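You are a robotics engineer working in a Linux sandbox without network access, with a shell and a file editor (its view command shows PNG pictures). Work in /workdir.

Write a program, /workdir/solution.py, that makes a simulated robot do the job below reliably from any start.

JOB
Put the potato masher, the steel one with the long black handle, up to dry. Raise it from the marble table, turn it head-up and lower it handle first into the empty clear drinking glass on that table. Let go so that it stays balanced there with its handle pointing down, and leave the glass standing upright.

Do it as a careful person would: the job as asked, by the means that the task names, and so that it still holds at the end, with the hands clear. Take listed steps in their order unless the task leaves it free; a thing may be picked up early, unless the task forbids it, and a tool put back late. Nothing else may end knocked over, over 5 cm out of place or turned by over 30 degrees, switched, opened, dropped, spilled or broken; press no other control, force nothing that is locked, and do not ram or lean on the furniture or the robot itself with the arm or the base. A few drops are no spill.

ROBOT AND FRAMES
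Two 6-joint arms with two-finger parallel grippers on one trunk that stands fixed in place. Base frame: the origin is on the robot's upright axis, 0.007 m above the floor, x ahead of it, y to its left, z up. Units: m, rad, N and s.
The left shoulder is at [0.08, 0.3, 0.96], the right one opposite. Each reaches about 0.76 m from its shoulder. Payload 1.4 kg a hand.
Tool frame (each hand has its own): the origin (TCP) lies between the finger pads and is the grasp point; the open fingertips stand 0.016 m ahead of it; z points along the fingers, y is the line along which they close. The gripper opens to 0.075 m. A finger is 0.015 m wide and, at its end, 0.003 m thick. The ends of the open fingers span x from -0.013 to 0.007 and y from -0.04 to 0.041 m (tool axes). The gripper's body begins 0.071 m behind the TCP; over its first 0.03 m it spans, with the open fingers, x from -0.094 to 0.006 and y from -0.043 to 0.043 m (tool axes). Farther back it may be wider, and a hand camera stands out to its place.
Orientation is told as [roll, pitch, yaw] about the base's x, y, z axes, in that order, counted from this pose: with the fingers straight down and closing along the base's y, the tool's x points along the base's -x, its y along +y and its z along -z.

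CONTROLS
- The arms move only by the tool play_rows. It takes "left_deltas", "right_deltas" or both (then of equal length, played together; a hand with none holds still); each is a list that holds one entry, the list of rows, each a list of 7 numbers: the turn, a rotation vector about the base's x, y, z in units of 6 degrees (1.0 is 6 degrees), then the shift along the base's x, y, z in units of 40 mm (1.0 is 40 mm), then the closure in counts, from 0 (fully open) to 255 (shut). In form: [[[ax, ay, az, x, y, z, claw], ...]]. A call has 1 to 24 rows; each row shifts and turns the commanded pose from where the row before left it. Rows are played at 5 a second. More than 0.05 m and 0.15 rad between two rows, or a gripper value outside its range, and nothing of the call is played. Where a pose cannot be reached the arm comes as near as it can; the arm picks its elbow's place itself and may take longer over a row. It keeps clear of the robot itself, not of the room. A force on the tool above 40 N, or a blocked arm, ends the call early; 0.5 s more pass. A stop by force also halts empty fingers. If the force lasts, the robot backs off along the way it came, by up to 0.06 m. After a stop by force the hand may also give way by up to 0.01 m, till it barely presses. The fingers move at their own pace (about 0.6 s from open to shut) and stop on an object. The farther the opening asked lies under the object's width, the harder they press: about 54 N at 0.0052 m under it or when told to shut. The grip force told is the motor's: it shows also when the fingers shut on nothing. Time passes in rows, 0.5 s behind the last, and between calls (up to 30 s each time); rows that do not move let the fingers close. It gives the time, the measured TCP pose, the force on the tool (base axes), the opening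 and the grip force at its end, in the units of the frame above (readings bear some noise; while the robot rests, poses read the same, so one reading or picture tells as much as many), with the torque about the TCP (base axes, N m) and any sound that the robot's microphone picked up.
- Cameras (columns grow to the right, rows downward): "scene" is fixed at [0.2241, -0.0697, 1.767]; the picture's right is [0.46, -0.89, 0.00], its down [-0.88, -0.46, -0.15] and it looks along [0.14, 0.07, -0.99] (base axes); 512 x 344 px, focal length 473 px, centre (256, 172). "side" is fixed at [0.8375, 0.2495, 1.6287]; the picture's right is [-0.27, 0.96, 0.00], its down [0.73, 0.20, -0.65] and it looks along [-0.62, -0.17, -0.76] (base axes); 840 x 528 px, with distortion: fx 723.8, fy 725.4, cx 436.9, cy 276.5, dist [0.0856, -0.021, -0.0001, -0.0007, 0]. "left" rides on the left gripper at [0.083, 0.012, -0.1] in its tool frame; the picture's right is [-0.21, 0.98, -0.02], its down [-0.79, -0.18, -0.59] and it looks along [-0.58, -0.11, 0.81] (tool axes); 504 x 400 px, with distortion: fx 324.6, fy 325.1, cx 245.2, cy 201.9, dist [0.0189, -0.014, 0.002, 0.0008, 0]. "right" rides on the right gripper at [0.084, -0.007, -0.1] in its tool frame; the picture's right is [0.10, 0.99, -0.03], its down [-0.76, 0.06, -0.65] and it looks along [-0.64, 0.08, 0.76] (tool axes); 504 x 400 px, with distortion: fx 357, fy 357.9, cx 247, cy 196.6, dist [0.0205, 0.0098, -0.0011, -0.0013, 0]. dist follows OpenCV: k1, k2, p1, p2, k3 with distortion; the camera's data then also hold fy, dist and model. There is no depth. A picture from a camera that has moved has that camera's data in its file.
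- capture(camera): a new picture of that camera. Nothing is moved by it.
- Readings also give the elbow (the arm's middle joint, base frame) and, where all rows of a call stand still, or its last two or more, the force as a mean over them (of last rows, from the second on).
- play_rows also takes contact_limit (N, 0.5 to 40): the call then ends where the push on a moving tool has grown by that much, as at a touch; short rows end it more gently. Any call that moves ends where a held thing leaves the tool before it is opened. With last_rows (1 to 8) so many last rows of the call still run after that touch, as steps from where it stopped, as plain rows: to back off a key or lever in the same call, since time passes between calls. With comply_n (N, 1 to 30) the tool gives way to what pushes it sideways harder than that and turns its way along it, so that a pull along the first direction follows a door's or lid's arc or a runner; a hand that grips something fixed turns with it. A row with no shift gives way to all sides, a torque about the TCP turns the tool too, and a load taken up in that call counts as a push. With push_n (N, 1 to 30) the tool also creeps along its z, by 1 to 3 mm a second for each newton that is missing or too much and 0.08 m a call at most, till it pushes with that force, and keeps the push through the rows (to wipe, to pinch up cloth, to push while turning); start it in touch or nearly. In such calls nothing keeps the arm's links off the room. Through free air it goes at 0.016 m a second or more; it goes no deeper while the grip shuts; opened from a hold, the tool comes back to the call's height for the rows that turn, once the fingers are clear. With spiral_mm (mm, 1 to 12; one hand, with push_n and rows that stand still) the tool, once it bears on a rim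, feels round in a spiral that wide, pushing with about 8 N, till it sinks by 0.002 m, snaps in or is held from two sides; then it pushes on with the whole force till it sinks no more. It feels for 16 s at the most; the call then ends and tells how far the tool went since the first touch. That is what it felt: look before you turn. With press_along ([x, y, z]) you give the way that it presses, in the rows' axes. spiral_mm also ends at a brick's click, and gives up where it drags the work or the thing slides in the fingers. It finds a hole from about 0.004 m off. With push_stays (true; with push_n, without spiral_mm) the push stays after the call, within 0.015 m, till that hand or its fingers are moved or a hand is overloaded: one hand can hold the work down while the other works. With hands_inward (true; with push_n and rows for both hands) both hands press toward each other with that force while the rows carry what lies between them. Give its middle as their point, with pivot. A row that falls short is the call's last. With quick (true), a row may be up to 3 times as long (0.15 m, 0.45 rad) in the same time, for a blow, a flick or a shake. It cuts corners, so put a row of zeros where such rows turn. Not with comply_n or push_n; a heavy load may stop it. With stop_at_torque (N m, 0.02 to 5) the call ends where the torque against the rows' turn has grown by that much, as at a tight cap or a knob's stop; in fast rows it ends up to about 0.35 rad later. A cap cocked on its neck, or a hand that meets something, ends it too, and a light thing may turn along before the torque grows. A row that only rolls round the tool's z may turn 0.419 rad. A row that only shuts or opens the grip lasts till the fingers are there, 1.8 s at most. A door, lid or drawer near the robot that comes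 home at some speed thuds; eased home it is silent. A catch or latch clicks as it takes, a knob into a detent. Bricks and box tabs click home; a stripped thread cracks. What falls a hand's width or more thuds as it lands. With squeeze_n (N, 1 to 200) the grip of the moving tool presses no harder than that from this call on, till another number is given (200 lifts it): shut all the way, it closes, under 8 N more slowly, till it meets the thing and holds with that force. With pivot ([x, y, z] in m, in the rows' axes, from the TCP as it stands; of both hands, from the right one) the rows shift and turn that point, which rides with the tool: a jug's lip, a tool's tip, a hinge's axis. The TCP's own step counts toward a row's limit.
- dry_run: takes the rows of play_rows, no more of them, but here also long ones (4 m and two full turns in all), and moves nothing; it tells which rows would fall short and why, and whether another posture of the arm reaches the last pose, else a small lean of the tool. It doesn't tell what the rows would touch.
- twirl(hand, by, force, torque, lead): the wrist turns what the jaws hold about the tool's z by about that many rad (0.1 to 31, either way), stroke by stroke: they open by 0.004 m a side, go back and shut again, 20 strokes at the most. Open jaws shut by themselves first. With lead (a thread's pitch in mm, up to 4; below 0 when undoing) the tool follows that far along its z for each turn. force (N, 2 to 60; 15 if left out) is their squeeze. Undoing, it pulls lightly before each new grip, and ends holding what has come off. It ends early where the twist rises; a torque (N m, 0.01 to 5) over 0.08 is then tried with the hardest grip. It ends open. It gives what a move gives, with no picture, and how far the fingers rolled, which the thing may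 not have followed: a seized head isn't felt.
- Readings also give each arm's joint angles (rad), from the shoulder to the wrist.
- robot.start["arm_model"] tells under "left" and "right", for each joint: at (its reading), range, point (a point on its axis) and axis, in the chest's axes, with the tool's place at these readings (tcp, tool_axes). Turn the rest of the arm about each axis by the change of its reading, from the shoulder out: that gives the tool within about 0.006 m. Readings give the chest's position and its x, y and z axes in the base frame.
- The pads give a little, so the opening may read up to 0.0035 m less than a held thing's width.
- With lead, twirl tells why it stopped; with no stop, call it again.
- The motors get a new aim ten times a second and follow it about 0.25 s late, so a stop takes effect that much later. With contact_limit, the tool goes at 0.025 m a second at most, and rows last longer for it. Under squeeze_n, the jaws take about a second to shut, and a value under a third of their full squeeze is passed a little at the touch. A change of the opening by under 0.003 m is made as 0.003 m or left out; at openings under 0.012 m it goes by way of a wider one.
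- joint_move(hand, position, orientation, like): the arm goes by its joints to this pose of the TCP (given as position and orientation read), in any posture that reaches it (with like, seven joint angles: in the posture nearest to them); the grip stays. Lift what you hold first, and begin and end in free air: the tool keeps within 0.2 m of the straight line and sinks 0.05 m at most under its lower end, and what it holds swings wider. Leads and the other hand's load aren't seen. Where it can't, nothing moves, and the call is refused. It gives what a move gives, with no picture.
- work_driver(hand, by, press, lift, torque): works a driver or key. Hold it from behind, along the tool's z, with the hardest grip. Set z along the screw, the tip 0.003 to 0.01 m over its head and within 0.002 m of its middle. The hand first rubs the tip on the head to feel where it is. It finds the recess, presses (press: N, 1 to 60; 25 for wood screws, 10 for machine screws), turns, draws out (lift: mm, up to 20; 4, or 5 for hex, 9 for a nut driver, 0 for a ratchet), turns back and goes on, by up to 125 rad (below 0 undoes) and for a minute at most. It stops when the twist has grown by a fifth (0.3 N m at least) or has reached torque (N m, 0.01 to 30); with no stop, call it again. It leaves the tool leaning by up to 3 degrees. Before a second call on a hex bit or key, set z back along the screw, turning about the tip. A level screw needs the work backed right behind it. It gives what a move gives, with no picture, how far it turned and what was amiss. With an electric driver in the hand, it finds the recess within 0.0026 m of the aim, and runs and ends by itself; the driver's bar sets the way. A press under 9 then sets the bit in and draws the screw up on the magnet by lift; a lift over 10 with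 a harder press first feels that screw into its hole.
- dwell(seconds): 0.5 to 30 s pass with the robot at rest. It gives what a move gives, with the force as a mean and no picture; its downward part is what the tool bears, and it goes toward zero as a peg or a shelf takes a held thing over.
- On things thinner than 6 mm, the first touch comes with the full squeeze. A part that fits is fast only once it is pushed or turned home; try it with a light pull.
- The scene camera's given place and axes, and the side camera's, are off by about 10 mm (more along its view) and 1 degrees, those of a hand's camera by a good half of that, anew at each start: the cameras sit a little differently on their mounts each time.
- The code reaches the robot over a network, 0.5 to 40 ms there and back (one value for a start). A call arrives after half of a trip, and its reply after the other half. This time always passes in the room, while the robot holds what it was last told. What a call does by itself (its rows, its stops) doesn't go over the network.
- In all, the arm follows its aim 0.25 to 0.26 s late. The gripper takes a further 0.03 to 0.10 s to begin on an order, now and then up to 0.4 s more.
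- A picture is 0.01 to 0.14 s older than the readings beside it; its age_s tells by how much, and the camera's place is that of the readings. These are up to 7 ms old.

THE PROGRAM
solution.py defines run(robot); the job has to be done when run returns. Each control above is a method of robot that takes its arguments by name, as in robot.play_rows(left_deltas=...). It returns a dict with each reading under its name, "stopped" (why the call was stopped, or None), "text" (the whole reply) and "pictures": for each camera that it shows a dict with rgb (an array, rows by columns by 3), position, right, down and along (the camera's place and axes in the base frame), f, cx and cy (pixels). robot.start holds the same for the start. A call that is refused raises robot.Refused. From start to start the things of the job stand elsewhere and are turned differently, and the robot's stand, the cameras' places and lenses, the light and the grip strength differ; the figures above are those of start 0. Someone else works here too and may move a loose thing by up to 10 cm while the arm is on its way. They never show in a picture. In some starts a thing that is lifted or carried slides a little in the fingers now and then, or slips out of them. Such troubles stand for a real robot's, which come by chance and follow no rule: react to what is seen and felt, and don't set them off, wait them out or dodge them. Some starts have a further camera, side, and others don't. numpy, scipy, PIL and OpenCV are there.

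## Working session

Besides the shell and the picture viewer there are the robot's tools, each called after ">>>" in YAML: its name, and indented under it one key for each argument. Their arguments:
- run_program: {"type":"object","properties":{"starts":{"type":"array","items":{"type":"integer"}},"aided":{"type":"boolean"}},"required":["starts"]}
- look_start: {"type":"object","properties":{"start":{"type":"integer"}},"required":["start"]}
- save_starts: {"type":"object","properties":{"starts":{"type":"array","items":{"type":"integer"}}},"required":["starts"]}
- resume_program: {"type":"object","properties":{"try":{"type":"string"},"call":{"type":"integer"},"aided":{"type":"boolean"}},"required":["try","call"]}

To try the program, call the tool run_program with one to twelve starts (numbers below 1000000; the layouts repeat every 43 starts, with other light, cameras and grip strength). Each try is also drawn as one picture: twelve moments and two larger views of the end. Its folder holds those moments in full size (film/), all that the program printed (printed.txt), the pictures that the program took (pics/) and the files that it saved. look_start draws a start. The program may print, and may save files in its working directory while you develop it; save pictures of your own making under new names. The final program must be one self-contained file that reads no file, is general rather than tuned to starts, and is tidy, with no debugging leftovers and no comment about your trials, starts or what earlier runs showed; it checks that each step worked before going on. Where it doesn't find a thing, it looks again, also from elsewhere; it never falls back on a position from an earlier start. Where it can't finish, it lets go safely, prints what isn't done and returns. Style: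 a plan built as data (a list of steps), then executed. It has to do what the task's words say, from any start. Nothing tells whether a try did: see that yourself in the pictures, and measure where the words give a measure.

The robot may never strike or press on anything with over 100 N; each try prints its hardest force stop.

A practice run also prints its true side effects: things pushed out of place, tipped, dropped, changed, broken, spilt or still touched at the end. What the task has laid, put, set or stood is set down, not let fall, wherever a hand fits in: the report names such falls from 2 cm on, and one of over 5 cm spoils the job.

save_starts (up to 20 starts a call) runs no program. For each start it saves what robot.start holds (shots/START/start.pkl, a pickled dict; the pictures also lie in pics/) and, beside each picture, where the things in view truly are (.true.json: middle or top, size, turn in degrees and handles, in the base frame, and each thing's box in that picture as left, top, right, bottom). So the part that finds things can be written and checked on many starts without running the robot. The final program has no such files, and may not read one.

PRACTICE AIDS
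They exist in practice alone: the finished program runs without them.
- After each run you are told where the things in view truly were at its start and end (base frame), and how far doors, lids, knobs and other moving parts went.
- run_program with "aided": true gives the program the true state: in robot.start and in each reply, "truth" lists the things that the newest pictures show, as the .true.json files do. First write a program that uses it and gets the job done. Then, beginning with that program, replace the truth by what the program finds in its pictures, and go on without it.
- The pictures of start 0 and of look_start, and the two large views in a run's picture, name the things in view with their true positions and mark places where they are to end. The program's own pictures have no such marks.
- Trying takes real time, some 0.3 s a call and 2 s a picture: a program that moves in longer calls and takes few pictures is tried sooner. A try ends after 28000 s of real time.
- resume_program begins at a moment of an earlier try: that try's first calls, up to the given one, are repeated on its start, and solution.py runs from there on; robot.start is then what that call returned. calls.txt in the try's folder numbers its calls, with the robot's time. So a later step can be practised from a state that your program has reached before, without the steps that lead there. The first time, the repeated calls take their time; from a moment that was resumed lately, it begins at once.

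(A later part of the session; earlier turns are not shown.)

View /workdir/tmp/a.png

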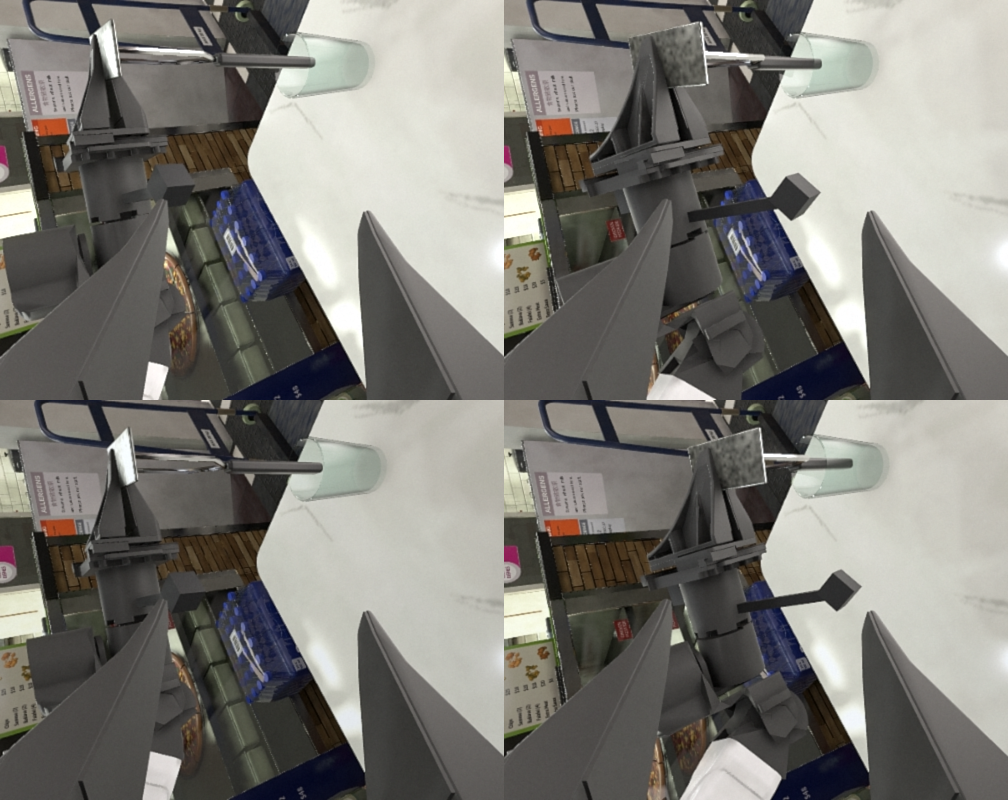

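>>> run_program:
  starts: [67,68,69,70,71,72,73,74,75,86,87,88]
  aided: true

```text
start 67: the program ran to its end; ended at 187 s after 151 calls; force stops 0; side effects: none; picture: runs/037_start67/film.png
truly, at the start (base frame, m): potato masher middle [0.643, 0.353, 0.779], turned 10.0 degrees; juice glass middle [0.598, -0.113, 0.82], turned 178.0 degrees; wiping cloth middle [0.276, 0.693, 0.768], its own corners [[0.245, 0.815, 0.771], [0.153, 0.699, 0.768], [0.307, 0.576, 0.769], [0.399, 0.692, 0.768]], 100% lying open; paper napkin middle [0.111, 0.561, 0.768], its own corners [[0.097, 0.673, 0.768], [-0.001, 0.547, 0.768], [0.125, 0.449, 0.768], [0.223, 0.575, 0.768]], 100% lying open; ladle middle [0.532, 0.47, 0.811], turned -143.0 degrees; banknote middle [0.038, 0.69, 0.768], its own corners [[-0.044, 0.706, 0.767], [0.076, 0.616, 0.767], [0.12, 0.675, 0.768], [0.0, 0.765, 0.768]], 100% lying open; banknote middle [-0.021, 0.622, 0.768], its own corners [[-0.102, 0.644, 0.767], [0.012, 0.545, 0.767], [0.06, 0.601, 0.768], [-0.053, 0.7, 0.767]], 100% lying open; banknote checker plug middle [0.267, 0.878, 0.667], turned 139.0 degrees; banknote checker middle [0.133, 0.907, 0.842], turned -41.0 degrees
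truly, at the end (base frame, m): potato masher middle [0.621, -0.094, 0.896], turned 49.0 degrees; juice glass middle [0.597, -0.113, 0.82], turned 178.0 degrees; paper napkin middle [0.111, 0.561, 0.768], its own corners [[0.097, 0.673, 0.768], [-0.001, 0.547, 0.768], [0.125, 0.449, 0.768], [0.223, 0.575, 0.768]], 100% lying open; wiping cloth middle [0.276, 0.693, 0.768], its own corners [[0.245, 0.815, 0.771], [0.153, 0.699, 0.768], [0.307, 0.576, 0.769], [0.399, 0.692, 0.768]], 100% lying open; ladle middle [0.532, 0.47, 0.811], turned -143.0 degrees; banknote middle [-0.021, 0.622, 0.768], its own corners [[-0.102, 0.644, 0.767], [0.012, 0.545, 0.767], [0.06, 0.601, 0.768], [-0.053, 0.7, 0.767]], 100% lying open; banknote middle [0.038, 0.69, 0.768], its own corners [[-0.044, 0.706, 0.767], [0.076, 0.616, 0.767], [0.12, 0.675, 0.768], [0.0, 0.765, 0.768]], 100% lying open
Done: the masher stands handle down in the glass.

start 68: the program ran to its end; ended at 267 s after 220 calls; force stops 0; side effects: none; picture: runs/037_start68/film.png
truly, at the start (base frame, m): potato masher middle [0.663, 0.088, 0.765], turned 32.0 degrees; juice glass middle [0.534, -0.25, 0.806], turned -62.0 degrees; ladle middle [0.603, 0.334, 0.797], turned -140.0 degrees; paper napkin middle [0.119, 0.546, 0.754], its own corners [[0.109, 0.659, 0.754], [0.006, 0.536, 0.754], [0.129, 0.434, 0.754], [0.232, 0.557, 0.754]], 100% lying open; wiping cloth middle [0.289, 0.673, 0.754], its own corners [[0.262, 0.796, 0.757], [0.166, 0.683, 0.754], [0.315, 0.555, 0.755], [0.411, 0.668, 0.754]], 100% lying open
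truly, at the end (base frame, m): potato masher middle [0.56, -0.235, 0.881], turned 39.0 degrees; juice glass middle [0.534, -0.25, 0.806], turned -62.0 degrees; paper napkin middle [0.119, 0.546, 0.754], its own corners [[0.109, 0.659, 0.754], [0.006, 0.536, 0.754], [0.129, 0.434, 0.754], [0.232, 0.557, 0.754]], 100% lying open; wiping cloth middle [0.289, 0.673, 0.754], its own corners [[0.262, 0.796, 0.757], [0.166, 0.683, 0.754], [0.315, 0.555, 0.755], [0.411, 0.668, 0.754]], 100% lying open; banknote middle [0.05, 0.678, 0.754], its own corners [[-0.031, 0.696, 0.754], [0.086, 0.602, 0.754], [0.132, 0.66, 0.754], [0.015, 0.754, 0.754]], 100% lying open; banknote middle [-0.011, 0.612, 0.754], its own corners [[-0.091, 0.636, 0.754], [0.019, 0.534, 0.754], [0.069, 0.588, 0.754], [-0.041, 0.69, 0.754]], 100% lying open
Could not take the masher and raise it: the fingers missed the masher.
Could not take the masher and raise it: the arm fell short.
Done: the masher stands handle down in the glass.

start 69: the program ran to its end; ended at 238 s after 198 calls; force stops 0; side effects: none; picture: runs/037_start69/film.png
truly, at the start (base frame, m): potato masher middle [0.752, 0.202, 0.771], turned -1.0 degrees; juice glass middle [0.563, 0.031, 0.811], turned 105.0 degrees; ladle middle [0.458, 0.443, 0.802], turned -106.0 degrees; paper napkin middle [0.088, 0.525, 0.759], its own corners [[0.071, 0.637, 0.759], [-0.024, 0.507, 0.759], [0.106, 0.413, 0.759], [0.2, 0.543, 0.759]], 100% lying open; wiping cloth middle [0.249, 0.662, 0.759], its own corners [[0.214, 0.783, 0.762], [0.126, 0.665, 0.759], [0.283, 0.547, 0.76], [0.371, 0.665, 0.759]], 100% lying open
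truly, at the end (base frame, m): potato masher middle [0.575, 0.059, 0.886], turned 70.0 degrees; juice glass middle [0.563, 0.031, 0.811], turned 105.0 degrees; paper napkin middle [0.088, 0.525, 0.759], its own corners [[0.071, 0.637, 0.759], [-0.024, 0.507, 0.759], [0.106, 0.413, 0.759], [0.2, 0.543, 0.759]], 100% lying open; wiping cloth middle [0.249, 0.662, 0.759], its own corners [[0.214, 0.783, 0.762], [0.126, 0.665, 0.759], [0.283, 0.547, 0.76], [0.371, 0.665, 0.759]], 100% lying open; ladle middle [0.458, 0.443, 0.802], turned -106.0 degrees; banknote middle [0.011, 0.652, 0.759], its own corners [[-0.072, 0.665, 0.759], [0.051, 0.579, 0.759], [0.094, 0.639, 0.759], [-0.029, 0.725, 0.759]], 100% lying open; banknote middle [-0.046, 0.582, 0.759], its own corners [[-0.127, 0.6, 0.759], [-0.011, 0.506, 0.759], [0.036, 0.564, 0.759], [-0.081, 0.658, 0.759]], 100% lying open; banknote checker lamp switch middle [0.172, 0.85, 0.92], turned to 0.0 degrees (shut 0.0, open 90.0)
truly, parts that move: banknote checker lamp switch turns from 0 (shut) to 90 (open) degrees: 0 at the start, 0 to 0 on the way, 0 at the end
Done: the masher stands handle down in the glass.

start 70: the program ran to its end; ended at 165 s after 127 calls; force stops 0; side effects: none; picture: runs/037_start70/film.png
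truly, at the start (base frame, m): potato masher middle [0.468, 0.135, 0.765], turned 143.0 degrees; juice glass middle [0.582, -0.16, 0.806], turned 37.0 degrees; ladle middle [0.735, 0.283, 0.797], turned 139.0 degrees; paper napkin middle [0.55, 0.647, 0.754], its own corners [[0.627, 0.73, 0.754], [0.467, 0.724, 0.754], [0.474, 0.564, 0.754], [0.633, 0.57, 0.754]], 100% lying open
truly, at the end (base frame, m): potato masher middle [0.605, -0.139, 0.881], turned 44.0 degrees; juice glass middle [0.582, -0.16, 0.806], turned 37.0 degrees
Could not bring a hand over the masher: the masher is not where it was.
Done: the masher stands handle down in the glass.

start 71: the program ran to its end; ended at 128 s after 96 calls; force stops 0; side effects: none; picture: runs/037_start71/film.png
truly, at the start (base frame, m): potato masher middle [0.435, -0.086, 0.768], turned 89.0 degrees; juice glass middle [0.703, 0.071, 0.808], turned 82.0 degrees; ladle middle [0.379, -0.444, 0.799], turned 4.0 degrees
truly, at the end (base frame, m): potato masher middle [0.722, 0.095, 0.884], turned 57.0 degrees; juice glass middle [0.703, 0.071, 0.808], turned 82.0 degrees; ladle middle [0.379, -0.444, 0.799], turned 4.0 degrees; wiping cloth middle [0.286, -0.804, 0.757], its own corners [[0.216, -0.908, 0.759], [0.363, -0.899, 0.757], [0.352, -0.703, 0.757], [0.204, -0.712, 0.757]], 100% lying open
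Done: the masher stands handle down in the glass.

start 72: the program ran to its end; ended at 422 s after 354 calls; force stops 0; side effects: none; picture: runs/037_start72/film.png
truly, at the start (base frame, m): potato masher middle [0.621, 0.124, 0.766], turned 48.0 degrees; juice glass middle [0.511, -0.206, 0.807], turned -61.0 degrees; ladle middle [0.541, 0.218, 0.798], turned -131.0 degrees; paper napkin middle [0.27, 0.42, 0.754], its own corners [[0.265, 0.533, 0.755], [0.157, 0.415, 0.754], [0.275, 0.307, 0.754], [0.383, 0.425, 0.754]], 100% lying open; wiping cloth middle [0.445, 0.538, 0.755], its own corners [[0.424, 0.662, 0.757], [0.323, 0.554, 0.755], [0.466, 0.42, 0.755], [0.567, 0.528, 0.755]], 100% lying open; banknote middle [0.207, 0.554, 0.754], its own corners [[0.127, 0.576, 0.754], [0.239, 0.477, 0.754], [0.288, 0.533, 0.754], [0.176, 0.632, 0.755]], 100% lying open; banknote middle [0.143, 0.491, 0.754], its own corners [[0.064, 0.519, 0.754], [0.17, 0.412, 0.754], [0.222, 0.464, 0.754], [0.117, 0.571, 0.754]], 100% lying open
truly, at the end (base frame, m): potato masher middle [0.532, -0.225, 0.882], turned -53.0 degrees; juice glass middle [0.509, -0.204, 0.807], turned -60.0 degrees; banknote middle [0.207, 0.554, 0.754], its own corners [[0.127, 0.576, 0.754], [0.239, 0.477, 0.754], [0.288, 0.533, 0.754], [0.176, 0.632, 0.755]], 100% lying open; banknote middle [0.143, 0.491, 0.754], its own corners [[0.064, 0.519, 0.754], [0.17, 0.412, 0.754], [0.222, 0.464, 0.754], [0.117, 0.571, 0.754]], 100% lying open; paper napkin middle [0.27, 0.42, 0.754], its own corners [[0.265, 0.533, 0.755], [0.157, 0.415, 0.754], [0.275, 0.307, 0.754], [0.383, 0.425, 0.754]], 100% lying open; wiping cloth middle [0.445, 0.538, 0.755], its own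 corners [[0.424, 0.662, 0.757], [0.323, 0.554, 0.755], [0.466, 0.42, 0.755], [0.567, 0.528, 0.755]], 100% lying open; baklava tray middle [0.003, 0.683, 0.763], turned -45.0 degrees
Done: the masher stands handle down in the glass.

start 73: the program ran to its end; ended at 148 s after 112 calls; force stops 0; side effects: none; picture: runs/037_start73/film.png
truly, at the start (base frame, m): potato masher middle [0.455, 0.159, 0.775], turned 128.0 degrees; juice glass middle [0.52, -0.16, 0.816], turned 53.0 degrees; ladle middle [0.801, 0.216, 0.807], turned 160.0 degrees; paper napkin middle [0.589, 0.623, 0.764], its own corners [[0.657, 0.713, 0.764], [0.498, 0.691, 0.764], [0.521, 0.532, 0.764], [0.679, 0.555, 0.764]], 100% lying open
truly, at the end (base frame, m): potato masher middle [0.549, -0.149, 0.891], turned 22.0 degrees; juice glass middle [0.52, -0.16, 0.816], turned 53.0 degrees
Done: the masher stands handle down in the glass.

start 74: the program ran to its end; ended at 163 s after 125 calls; force stops 0; side effects: none; picture: runs/037_start74/film.png
truly, at the start (base frame, m): potato masher middle [0.563, 0.062, 0.766], turned 77.0 degrees; juice glass middle [0.634, -0.131, 0.807], turned 128.0 degrees; ladle middle [0.587, 0.326, 0.798], turned -176.0 degrees; paper napkin middle [0.158, 0.57, 0.755], its own corners [[0.163, 0.683, 0.755], [0.045, 0.575, 0.755], [0.152, 0.457, 0.754], [0.271, 0.564, 0.754]], 100% lying open
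truly, at the end (base frame, m): potato masher middle [0.656, -0.111, 0.882], turned 59.0 degrees; juice glass middle [0.638, -0.136, 0.807], turned 131.0 degrees; paper napkin middle [0.158, 0.57, 0.755], its own corners [[0.163, 0.683, 0.755], [0.045, 0.575, 0.755], [0.152, 0.457, 0.754], [0.271, 0.564, 0.754]], 100% lying open; ladle middle [0.587, 0.326, 0.798], turned -176.0 degrees
Could not bring a hand over the masher: the masher is not where it was.
Done: the masher stands handle down in the glass.

start 75: the program ran to its end; ended at 214 s after 168 calls; force stops 0; side effects: none; picture: runs/037_start75/film.png
truly, at the start (base frame, m): potato masher middle [0.447, 0.13, 0.776], turned 177.0 degrees; juice glass middle [0.695, -0.13, 0.816], turned 6.0 degrees; ladle middle [0.62, 0.45, 0.807], turned -105.0 degrees; paper napkin middle [0.328, 0.556, 0.764], its own corners [[0.324, 0.669, 0.765], [0.215, 0.552, 0.764], [0.332, 0.443, 0.764], [0.441, 0.56, 0.764]], 100% lying open; banknote middle [0.202, 0.629, 0.764], its own corners [[0.124, 0.657, 0.764], [0.228, 0.549, 0.764], [0.281, 0.601, 0.764], [0.177, 0.709, 0.764]], 100% lying open; wiping cloth middle [0.505, 0.673, 0.765], its own corners [[0.485, 0.797, 0.767], [0.383, 0.69, 0.765], [0.524, 0.554, 0.765], [0.626, 0.661, 0.765]], 100% lying open; banknote middle [0.267, 0.692, 0.764], its own corners [[0.187, 0.714, 0.764], [0.298, 0.614, 0.764], [0.347, 0.669, 0.764], [0.236, 0.769, 0.765]], 100% lying open
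truly, at the end (base frame, m): potato masher middle [0.67, -0.112, 0.891], turned 150.0 degrees; juice glass middle [0.695, -0.13, 0.816], turned 6.0 degrees; paper napkin middle [0.328, 0.556, 0.764], its own corners [[0.324, 0.669, 0.765], [0.215, 0.552, 0.764], [0.332, 0.443, 0.764], [0.441, 0.56, 0.764]], 100% lying open; banknote middle [0.202, 0.629, 0.764], its own corners [[0.124, 0.657, 0.764], [0.228, 0.549, 0.764], [0.281, 0.601, 0.764], [0.177, 0.709, 0.764]], 100% lying open; banknote middle [0.267, 0.692, 0.764], its own corners [[0.187, 0.714, 0.764], [0.298, 0.614, 0.764], [0.347, 0.669, 0.764], [0.236, 0.769, 0.765]], 100% lying open; wiping cloth middle [0.505, 0.673, 0.765], its own corners [[0.485, 0.797, 0.767], [0.383, 0.69, 0.765], [0.524, 0.554, 0.765], [0.626, 0.661, 0.765]], 100% lying open
Could not see that it sits in the fingers: the plate does not sit square in the fingers.
Done: the masher stands handle down in the glass.

start 86: the program ran to its end; ended at 133 s after 98 calls; force stops 0; side effects: none; picture: runs/037_start86/film.png
truly, at the start (base frame, m): potato masher middle [0.409, 0.219, 0.765], turned -93.0 degrees; juice glass middle [0.416, -0.058, 0.805], turned -179.0 degrees; ladle middle [0.398, 0.489, 0.796], turned -162.0 degrees; paper napkin middle [0.111, 0.6, 0.753], its own corners [[0.097, 0.712, 0.754], [-0.001, 0.586, 0.753], [0.125, 0.488, 0.753], [0.223, 0.614, 0.753]], 100% lying open
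truly, at the end (base frame, m): potato masher middle [0.389, -0.071, 0.881], turned -169.0 degrees; juice glass middle [0.418, -0.059, 0.805], turned 179.0 degrees; ladle middle [0.398, 0.489, 0.796], turned -162.0 degrees; paper napkin middle [0.111, 0.6, 0.753], its own corners [[0.097, 0.712, 0.754], [-0.001, 0.586, 0.753], [0.125, 0.488, 0.753], [0.223, 0.614, 0.753]], 100% lying open; wiping cloth middle [0.276, 0.733, 0.753], its own corners [[0.244, 0.854, 0.756], [0.153, 0.739, 0.754], [0.306, 0.616, 0.754], [0.398, 0.732, 0.754]], 100% lying open; banknote middle [-0.021, 0.661, 0.753], its own corners [[-0.102, 0.682, 0.753], [0.012, 0.584, 0.753], [0.06, 0.64, 0.753], [-0.054, 0.738, 0.753]], 100% lying open; banknote middle [0.037, 0.729, 0.753], its own corners [[-0.045, 0.744, 0.753], [0.075, 0.655, 0.753], [0.12, 0.714, 0.753], [-0.001, 0.804, 0.753]], 100% lying open; banknote checker lamp switch middle [0.204, 0.923, 0.914], turned to 0.0 degrees (shut 0.0, open 90.0)
truly, parts that move: banknote checker lamp switch turns from 0 (shut) to 90 (open) degrees: 0 at the start, 0 to 0 on the way, 0 at the end
Done: the masher stands handle down in the glass.

start 87: the program ran to its end; ended at 191 s after 149 calls; force stops 0; side effects: none; picture: runs/037_start87/film.png
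truly, at the start (base frame, m): potato masher middle [0.435, 0.141, 0.77], turned -125.0 degrees; juice glass middle [0.539, -0.138, 0.81], turned 8.0 degrees; ladle middle [0.475, 0.433, 0.801], turned -141.0 degrees; paper napkin middle [0.148, 0.49, 0.758], its own corners [[0.128, 0.602, 0.759], [0.037, 0.471, 0.758], [0.168, 0.379, 0.758], [0.259, 0.51, 0.758]], 100% lying open; wiping cloth middle [0.306, 0.63, 0.759], its own corners [[0.269, 0.751, 0.761], [0.183, 0.631, 0.759], [0.342, 0.515, 0.759], [0.429, 0.636, 0.759]], 100% lying open
truly, at the end (base frame, m): potato masher middle [0.513, -0.15, 0.886], turned -161.0 degrees; juice glass middle [0.541, -0.138, 0.81], turned 8.0 degrees; paper napkin middle [0.148, 0.49, 0.758], its own corners [[0.128, 0.602, 0.759], [0.037, 0.471, 0.758], [0.168, 0.379, 0.758], [0.259, 0.51, 0.758]], 100% lying open; wiping cloth middle [0.306, 0.63, 0.759], its own corners [[0.269, 0.751, 0.761], [0.183, 0.631, 0.759], [0.342, 0.515, 0.759], [0.429, 0.636, 0.759]], 100% lying open; banknote middle [0.013, 0.545, 0.758], its own corners [[-0.069, 0.562, 0.758], [0.049, 0.47, 0.758], [0.095, 0.528, 0.758], [-0.023, 0.62, 0.758]], 100% lying open; ladle middle [0.475, 0.433, 0.801], turned -141.0 degrees; banknote checker middle [0.153, 0.837, 0.833], turned -38.0 degrees; baklava piece middle [-0.129, 0.652, 0.775], turned -128.0 degrees
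Could not turn it head-up: the masher slipped from the fingers.
Done: the masher stands handle down in the glass.

start 88: the program ran to its end; ended at 179 s after 144 calls; force stops 0; side effects: none; picture: runs/037_start88/film.png
truly, at the start (base frame, m): potato masher middle [0.36, 0.192, 0.775], turned -172.0 degrees; juice glass middle [0.485, -0.061, 0.815], turned -6.0 degrees; ladle middle [0.478, 0.466, 0.806], turned -107.0 degrees; paper napkin middle [0.173, 0.553, 0.763], its own corners [[0.175, 0.667, 0.763], [0.06, 0.555, 0.763], [0.172, 0.44, 0.763], [0.286, 0.552, 0.763]], 100% lying open; wiping cloth middle [0.355, 0.661, 0.763], its own corners [[0.341, 0.786, 0.766], [0.234, 0.685, 0.763], [0.369, 0.542, 0.764], [0.476, 0.644, 0.763]], 100% lying open
truly, at the end (base frame, m): potato masher middle [0.461, -0.07, 0.891], turned -160.0 degrees; juice glass middle [0.489, -0.061, 0.815], turned -9.0 degrees; paper napkin middle [0.173, 0.553, 0.763], its own corners [[0.175, 0.667, 0.763], [0.06, 0.555, 0.763], [0.172, 0.44, 0.763], [0.286, 0.552, 0.763]], 100% lying open; banknote middle [0.051, 0.633, 0.763], its own corners [[-0.026, 0.665, 0.763], [0.073, 0.552, 0.763], [0.128, 0.6, 0.763], [0.03, 0.713, 0.763]], 100% lying open; banknote middle [0.119, 0.692, 0.763], its own corners [[0.04, 0.718, 0.763], [0.146, 0.613, 0.763], [0.198, 0.665, 0.763], [0.092, 0.771, 0.763]], 100% lying open; ladle middle [0.478, 0.466, 0.806], turned -107.0 degrees; wiping cloth middle [0.355, 0.661, 0.763], its own corners [[0.341, 0.786, 0.766], [0.234, 0.685, 0.763], [0.369, 0.542, 0.764], [0.476, 0.644, 0.763]], 100% lying open; banknote checker lamp switch middle [0.311, 0.86, 0.924], turned to 0.0 degrees (shut 0.0,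 open 90.0)
truly, parts that move: banknote checker lamp switch turns from 0 (shut) to 90 (open) degrees: 0 at the start, 0 to 0 on the way, 0 at the end
Could not bring a hand over the masher: the masher is not where it was.
Done: the masher stands handle down in the glass.
```

```bash
cd /workdir && cat src/z_dev.py; for s in 68 72 75; do echo == $s; cut -c1-230 runs/037_start$s/trace.txt | head -70; done
```

```text
# ================================================================ practice wrapper
import pickle, time, traceback
np.set_printoptions(precision=3, suppress=True, linewidth=220)
_LOG = []; _TRUTH = {}
def _mm(v): return np.round(np.asarray(v) * 1e3).astype(int)
def _tm(m):
    M = pose(m['centre'], about(Z, rad(m['yaw'])) @ about(Y, -rad(m['tilt'])))
    a = unit(np.array(m['centre']) - m['handles'][0])
    if abs(a[2]) > 0.3: M[:3, 0] = a
    return M @ pose(.128 * X)
def _tg(g): return np.array([*g['centre'][:2], g['foot_top_z'][0]])
class _Spy:
    def __init__(s, r): s._r = r; s.start = r.start; s.Refused = r.Refused; s.last = r.start; s.tag = ''; s.n = 0
    def capture(s, camera):
        o = s._r.capture(camera=camera); s.n += 1
        for t in o.get('truth') or []: _TRUTH[t['name']] = t
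        p = dict(o['pictures'][camera]); p['rgb'] = cv2.imencode('.png', p['rgb'])[1]
        _LOG.append(dict(kind='cap', n=s.n, tag=s.tag, camera=camera, pic=p, readings={k: v for k, v in s.last.items() if k not in ('pictures', 'truth')},
                         truth={t['name']: t for t in o.get('truth') or []}))
        return o
    def __getattr__(s, name):
        def call(**kw):
            s.last = o = getattr(s._r, name)(**kw); s.n += 1
            _LOG.append(dict(kind=name, n=s.n, tag=s.tag, kw=kw, out={k: v for k, v in o.items() if k not in ('pictures', 'truth')}))
            for l in o['text'].split('\n'):
                if 'reach' in l or 'heard' in l or ('stopped' in l and 'as much as' not in l): print('   !', s.n, l)
            return o
        return call
def _wrap(owner, name, after):
    f = owner[name] if isinstance(owner, dict) else getattr(owner, name)
    def g(*a, **k):
        r = f(*a, **k)
        try: after(r, *a)
        except Exception: traceback.print_exc()
        return r
    if isinstance(owner, dict): owner[name] = g
    else: setattr(owner, name, g)
def _note(key, value):
    [e for e in _LOG if e['kind'] == 'cap'][-1].setdefault(key, []).append(value)
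def _a_fit(r, views, guess, *a):
    _note('masher', (r[0], r[1], guess, a, views[0].frame.copy()))
    if len(a) > 2: print('   fit %.2f' % r[1], np.ravel(views[0].masher_support(r[0][None])).round(2), 'moved', _mm(place(r[0], a[2] * X) - place(guess, a[2] * X)))
def _a_glass(r, view, level, region, count):
    _note('glass', (r, map_points(level)[region].mean(0), view.frame.copy())); print('   glass', [(_mm(a[:3, 3]).tolist(), round(float(b), 2)) for a, b in r[:2]])
def _true(job):
    """true tip from the glass and axis, carried from the last picture to now by the readings"""
    e = [e for e in _LOG if e['kind'] == 'cap'][-1]; T = e['truth']
    if 'potato masher' not in T or 'juice glass' not in T: return None
    h = job.grasp.hand; M = job.arms.tool(h) @ inverse(read_tool(e['readings'], h)) @ _tm(T['potato masher'])
    return place(M, TIP * X) - _tg(T['juice glass']), M[:3, 0], T['juice glass']['tilt']
def _report(job, what, extra=0):
    M = job.held_masher; tip = place(M, TIP * X) - job.room.glass + extra; t = _true(job)
    print('   %s tip' % what, _mm(tip), np.degrees(M[:2, 0]).round(), *(() if t is None else ('ERR', _mm(tip - t[0]), np.degrees(M[:2, 0] - t[1][:2]).round(), 'tilt', t[2])))
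def _a_agree(r, s): print('   agree', _mm(r[0]), 'discord %.1f parallax %.0f' % (r[2], np.degrees(parallax(s[0].sight, s[1].sight))))
def _a_grasp(g, room, M):
    print('   masher', _mm(M[:3, 3]), 'yaw %.0f' % np.degrees(bearing_of(M[:3, 0])), g.hand, 'at', _mm(g.held[:2, 3]), 'tilt %.0f roll %.0f skew %.0f' % tuple(np.degrees([np.arccos(-g.held[2, 2]), np.arcsin(g.held[2, 1]), turn_between(g.held, g.approach)[2]])),
          'ease %.2f' % rate_grasps(room, g.hand, (M @ g.approach)[None])[0], 'direct' if g.spot is None else ('to', _mm(g.spot[:3, 3]), round(np.degrees(bearing_of(g.spot[:3, 0])))))
_wrap(globals(), 'fit_masher', _a_fit); _wrap(globals(), 'find_glasses', _a_glass); _wrap(globals(), 'plan_grasp', _a_grasp)
_wrap(globals(), 'find_lying_masher', lambda r, *a: print('   lying %.2f' % r[1]))
_wrap(Job, 'measure_over_glass', lambda r, job: _report(job, 'over')); _wrap(Job, 'measure_in_glass', lambda r, job: _report(job, 'hidden') if r is None else _report(job, 'in %s' % _mm(r), r)); _wrap(globals(), 'agree', _a_agree)
_wrap(View, 'head_match', lambda r, *a: print('   head %.2f' % r)); _wrap(globals(), 'find_standing_masher', lambda r, v, f: print('   standing %s %.2f lean %.0f' % (v.name, r[1], np.degrees(np.arccos(r[0][2, 0])))))
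_wrap(Job, 'touch_down', lambda r, *a: print('   touch', _mm(r)))
_wrap(Arms, 'grip', lambda r, arms, hand, o: o == 0 and print('   width', arms.width(hand), arms.readings[hand + '_finger_force']))
def _step(st):
    def act(job):
        job.robot.tag = st.action.__name__; print(f'[{job.robot.n} t={job.arms.readings["clock"]:.0f}]', st.action.__name__); st.action(job)
    return st._replace(action=act)
PLAN = [_step(s) for s in PLAN]
MOST_SETBACKS = 4
_run = run
def run(robot):
    try: _run(_Spy(robot))
    finally:
        pickle.dump(_LOG, open('log.pkl', 'wb')); open('trace.txt', 'w').write('\n'.join(_OUT) + '\n')
_OUT = []; _print = print
def print(*a):
    t = ' '.join(map(str, a)); _OUT.append(t)
    if t[0] not in ' [': _print(t[:110])
== 68
[0 t=0] free_hands
[0 t=0] clear_view
[2 t=5] survey
   lying 0.89
   glass [([536, -252, 767], 0.86), ([536, -260, 762], 0.73)]
   glass [([527, -246, 747], 0.78), ([527, -246, 747], 0.75)]
[6 t=11] approach
   masher [773 156 781] yaw 33 left at [-122    0] tilt 43 roll -24 skew 0 ease 1.00 ('to', array([617,  72, 781]), 45)
   fit 0.74 [0.65 0.85] moved [ 4 -3 -8]
   head 0.85
   fit 0.73 [0.72 0.75] moved [ 1 -2 -4]
   head 0.75
[14 t=25] take
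   touch 17
   touch 14
   width 0.0 44.8
Could not take the masher and raise it: the fingers missed the masher.
[28 t=37] free_hands
[28 t=37] clear_view
[32 t=47] survey
   lying 0.88
   glass [([536, -253, 778], 0.86), ([536, -261, 773], 0.74)]
[33 t=47] approach
   masher [774 163 792] yaw 33 left at [-122    0] tilt 43 roll -24 skew 0 ease 1.00 ('to', array([617,  72, 792]), 45)
   fit 0.71 [0.59 0.86] moved [  1  -3 -18]
   head 0.86
   fit 0.74 [0.77 0.76] moved [10  3 -8]
   head 0.76
[40 t=59] take
   touch -8
   touch -13
   width 0.0202 59.4
Could not take the masher and raise it: the arm fell short.
[64 t=80] free_hands
   touch 6
[73 t=90] clear_view
[75 t=95] survey
   lying 0.90
   glass [([513, -264, 759], 0.85), ([489, 183, 747], 0.45)]
[76 t=95] approach
   masher [752 141 773] yaw 30 right at [-205    0] tilt 37 roll 0 skew 0 ease 1.00 ('to', array([526, 123, 773]), 60)
   fit 0.88 [0.97 0.8 ] moved [5 1 7]
   head 0.80
   fit 0.86 [0.97 0.76] moved [-4 -3  2]
   head 0.76
[83 t=108] take
   touch -5
   touch -5
   width 0.0173 58.4
[107 t=129] shift
   touch -1
[124 t=147] free_hands
[124 t=147] clear_view
[126 t=153] survey
   lying 0.84
   glass [([525, -258, 756], 0.85), ([499, 224, 749], 0.41)]
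[127 t=153] approach
   masher [533 127 771] yaw 60 left at [0 0] tilt 10 roll 0 skew 0 ease 0.74 direct
   fit 0.75 [0.61 0.9 ] moved [ 7  5 -9]
   head 0.90
   fit 0.61 [0.4  0.83] moved [ 4  0 -5]
   head 0.86
[134 t=164] take
   touch 10
   width 0.0026 59.0
[147 t=176] check_hold
   fit 0.61 [0.2  0.63] moved [  0  -6 -11]
   head 0.92
[149 t=178] upend
[151 t=189] centre
== 72
[0 t=0] free_hands
[0 t=0] clear_view
[2 t=5] survey
   lying 0.88
   glass [([527, -208, 762], 0.88), ([723, -219, 758], 0.57)]
   glass [([511, -207, 759], 0.8), ([512, -207, 758], 0.79)]
[6 t=12] approach
   masher [724 217 781] yaw 48 left at [-45  35] tilt 39 roll -12 skew 0 ease 0.24 ('to', array([666, 193, 781]), 60)
   fit 0.52 [0.27 0.81] moved [ -5   6 -18]
   head 0.81
   fit 0.64 [0.42 0.9 ] moved [ 9  6 -7]
   head 0.90
[15 t=26] take
   touch 1
   width 0.0038 57.4
[29 t=39] shift
   touch 3
[47 t=56] free_hands
[47 t=56] clear_view
[49 t=61] survey
   lying 0.87
   glass [([502, -214, 755], 0.89), ([428, 118, 758], 0.56)]
[50 t=61] approach
   masher [656 193 776] yaw 63 left at [0 0] tilt 37 roll 0 skew 0 ease 0.32 ('to', array([606, 169, 776]), 75)
   fit 0.82 [0.82 0.88] moved [ 5  8 -5]
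   head 0.88
   fit 0.74 [0.61 0.91] moved [ 7 -2 -3]
   head 0.91
[57 t=73] take
   touch -2
   width 0.0025 56.7
[74 t=88] shift
   touch 0
[92 t=104] free_hands
[92 t=104] clear_view
[94 t=109] survey
   lying 0.87
   glass [([503, -203, 751], 0.88), ([499, -199, 756], 0.79)]
[95 t=109] approach
   masher [609 178 772] yaw 78 left at [-150    0] tilt 26 roll 24 skew 0 ease 0.75 ('to', array([596, 123, 772]), 60)
   fit 0.62 [0.96 0.29] moved [ 3 -4 -1]
   head 0.39
   fit 0.63 [0.95 0.32] moved [ 3 -1 -4]
   head 0.43
[103 t=124] take
   touch 10
   touch 5
   width 0.0202 57.2
[124 t=142] shift
   touch 5
[143 t=159] free_hands
[143 t=159] clear_view
[146 t=168] survey
   lying 0.87
   glass [([507, -206, 756], 0.88), ([509, -210, 754], 0.79)]
[147 t=168] approach
   masher [596 129 776] yaw 65 right at [-180    0] tilt 23 roll 12 skew -20 ease 0.64 ('to', array([477, -72, 776]), -45)
   fit 0.87 [0.98 0.77] moved [-5 -2  5]
   head 0.85
   fit 0.78 [0.99 0.57] moved [-2 -6  4]
   head 0.87
[154 t=182] take
   touch 6
   touch 3
   width 0.0173 56.7
[176 t=201] shift
   touch 5
[195 t=227] free_hands
[195 t=227] clear_view
[197 t=233] survey
== 75
[0 t=0] free_hands
[0 t=0] clear_view
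[2 t=5] survey
   lying 0.82
   glass [([675, -125, 755], 0.64), ([668, -121, 755], 0.58)]
   glass [([690, -116, 765], 0.7), ([692, -115, 765], 0.69)]
[6 t=12] approach
   masher [303 132 781] yaw 179 right at [0 0] tilt 20 roll 0 skew 0 ease 0.99 direct
   fit 0.69 [0.54 0.84] moved [13  9  1]
   head 0.84
   fit 0.62 [0.41 0.85] moved [ 0 -7 10]
   head 0.88
[13 t=21] take
   touch 9
   width 0.0025 50.9
[25 t=32] check_hold
   fit 0.34 [0.2  0.37] moved [ 5 -5 12]
   head 0.54
Could not see that it sits in the fingers: the plate does not sit square in the fingers.
[27 t=34] free_hands
   touch 36
[36 t=42] clear_view
[38 t=49] survey
   lying 0.83
   glass [([682, -109, 765], 0.63), ([689, -112, 770], 0.59)]
[39 t=49] approach
   masher [316 142 793] yaw -180 right at [0 0] tilt 20 roll 0 skew 0 ease 1.00 direct
   fit 0.70 [0.6  0.81] moved [ 1 -5 -9]
   head 0.84
   fit 0.65 [0.48 0.84] moved [ 1 -1  2]
   head 0.88
[46 t=62] take
   touch 1
   width 0.0025 50.9
[60 t=75] check_hold
   fit 0.65 [0.3  0.66] moved [-3 -3 -3]
   head 0.93
[62 t=77] upend
[64 t=87] centre
   glass [([696, -129, 759], 0.7), ([692, -119, 783], 0.65)]
   fit 0.67 [0.85 0.28] moved [  3  12 -20]
   fit 0.76 [0.89 0.29] moved [-6 14  3]
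   fit 0.67 [0.8  0.22] moved [-2  3  1]
   glass [([687, -124, 778], 0.69), ([688, -124, 777], 0.67)]
   fit 0.68 [0.69 0.5 ] moved [ -3  14 -16]
   fit 0.76 [0.83 0.55] moved [-3 -3  0]
   fit 0.64 [0.72 0.37] moved [-1  2  2]
   agree [-1 11 18] discord 3.0 parallax 27
   glass [([700, -138, 751], 0.72), ([697, -119, 776], 0.71)]
   fit 0.51 [0.62 0.28] moved [  1  15 -38]
   fit 0.56 [0.63 0.28] moved [0 3 2]
   fit 0.49 [0.57 0.22] moved [ 2 -2 -2]
   agree [-2 12 16] discord 2.6 parallax 45
   over tip [ -1  15 168] [-1. -1.] ERR [ 6 -6 13] [-2.  1.] tilt 0
   glass [([702, -142, 753], 0.72), ([700, -142, 766], 0.67)]
   fit 0.69 [0.89 0.27] moved [ -5  23 -25]
   fit 0.78 [0.93 0.25] moved [-1  4  2]
   fit 0.71 [0.85 0.2 ] moved [0 1 0]
   glass [([705, -139, 757], 0.73), ([695, -132, 771], 0.71)]
   fit 0.70 [0.84 0.49] moved [-7 14 -6]
   fit 0.78 [0.85 0.52] moved [ 4 -3 -1]
   fit 0.66 [0.75 0.33] moved [-2  0  0]
   agree [-4  4  4] discord 3.2 parallax 29
   glass [([699, -142, 751], 0.77), ([696, -139, 766], 0.72)]
   fit 0.48 [0.58 0.27] moved [ -2  21 -35]
   fit 0.53 [0.59 0.29] moved [1 2 2]
   fit 0.49 [0.54 0.28] moved [ 0 -1  0]
   agree [-3  3  3] discord 3.0 parallax 47
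   over tip [  2   4 159] [-1. -0.] ERR [ 4  0 16] [-2. -0.] tilt 0
[119 t=154] enter
```

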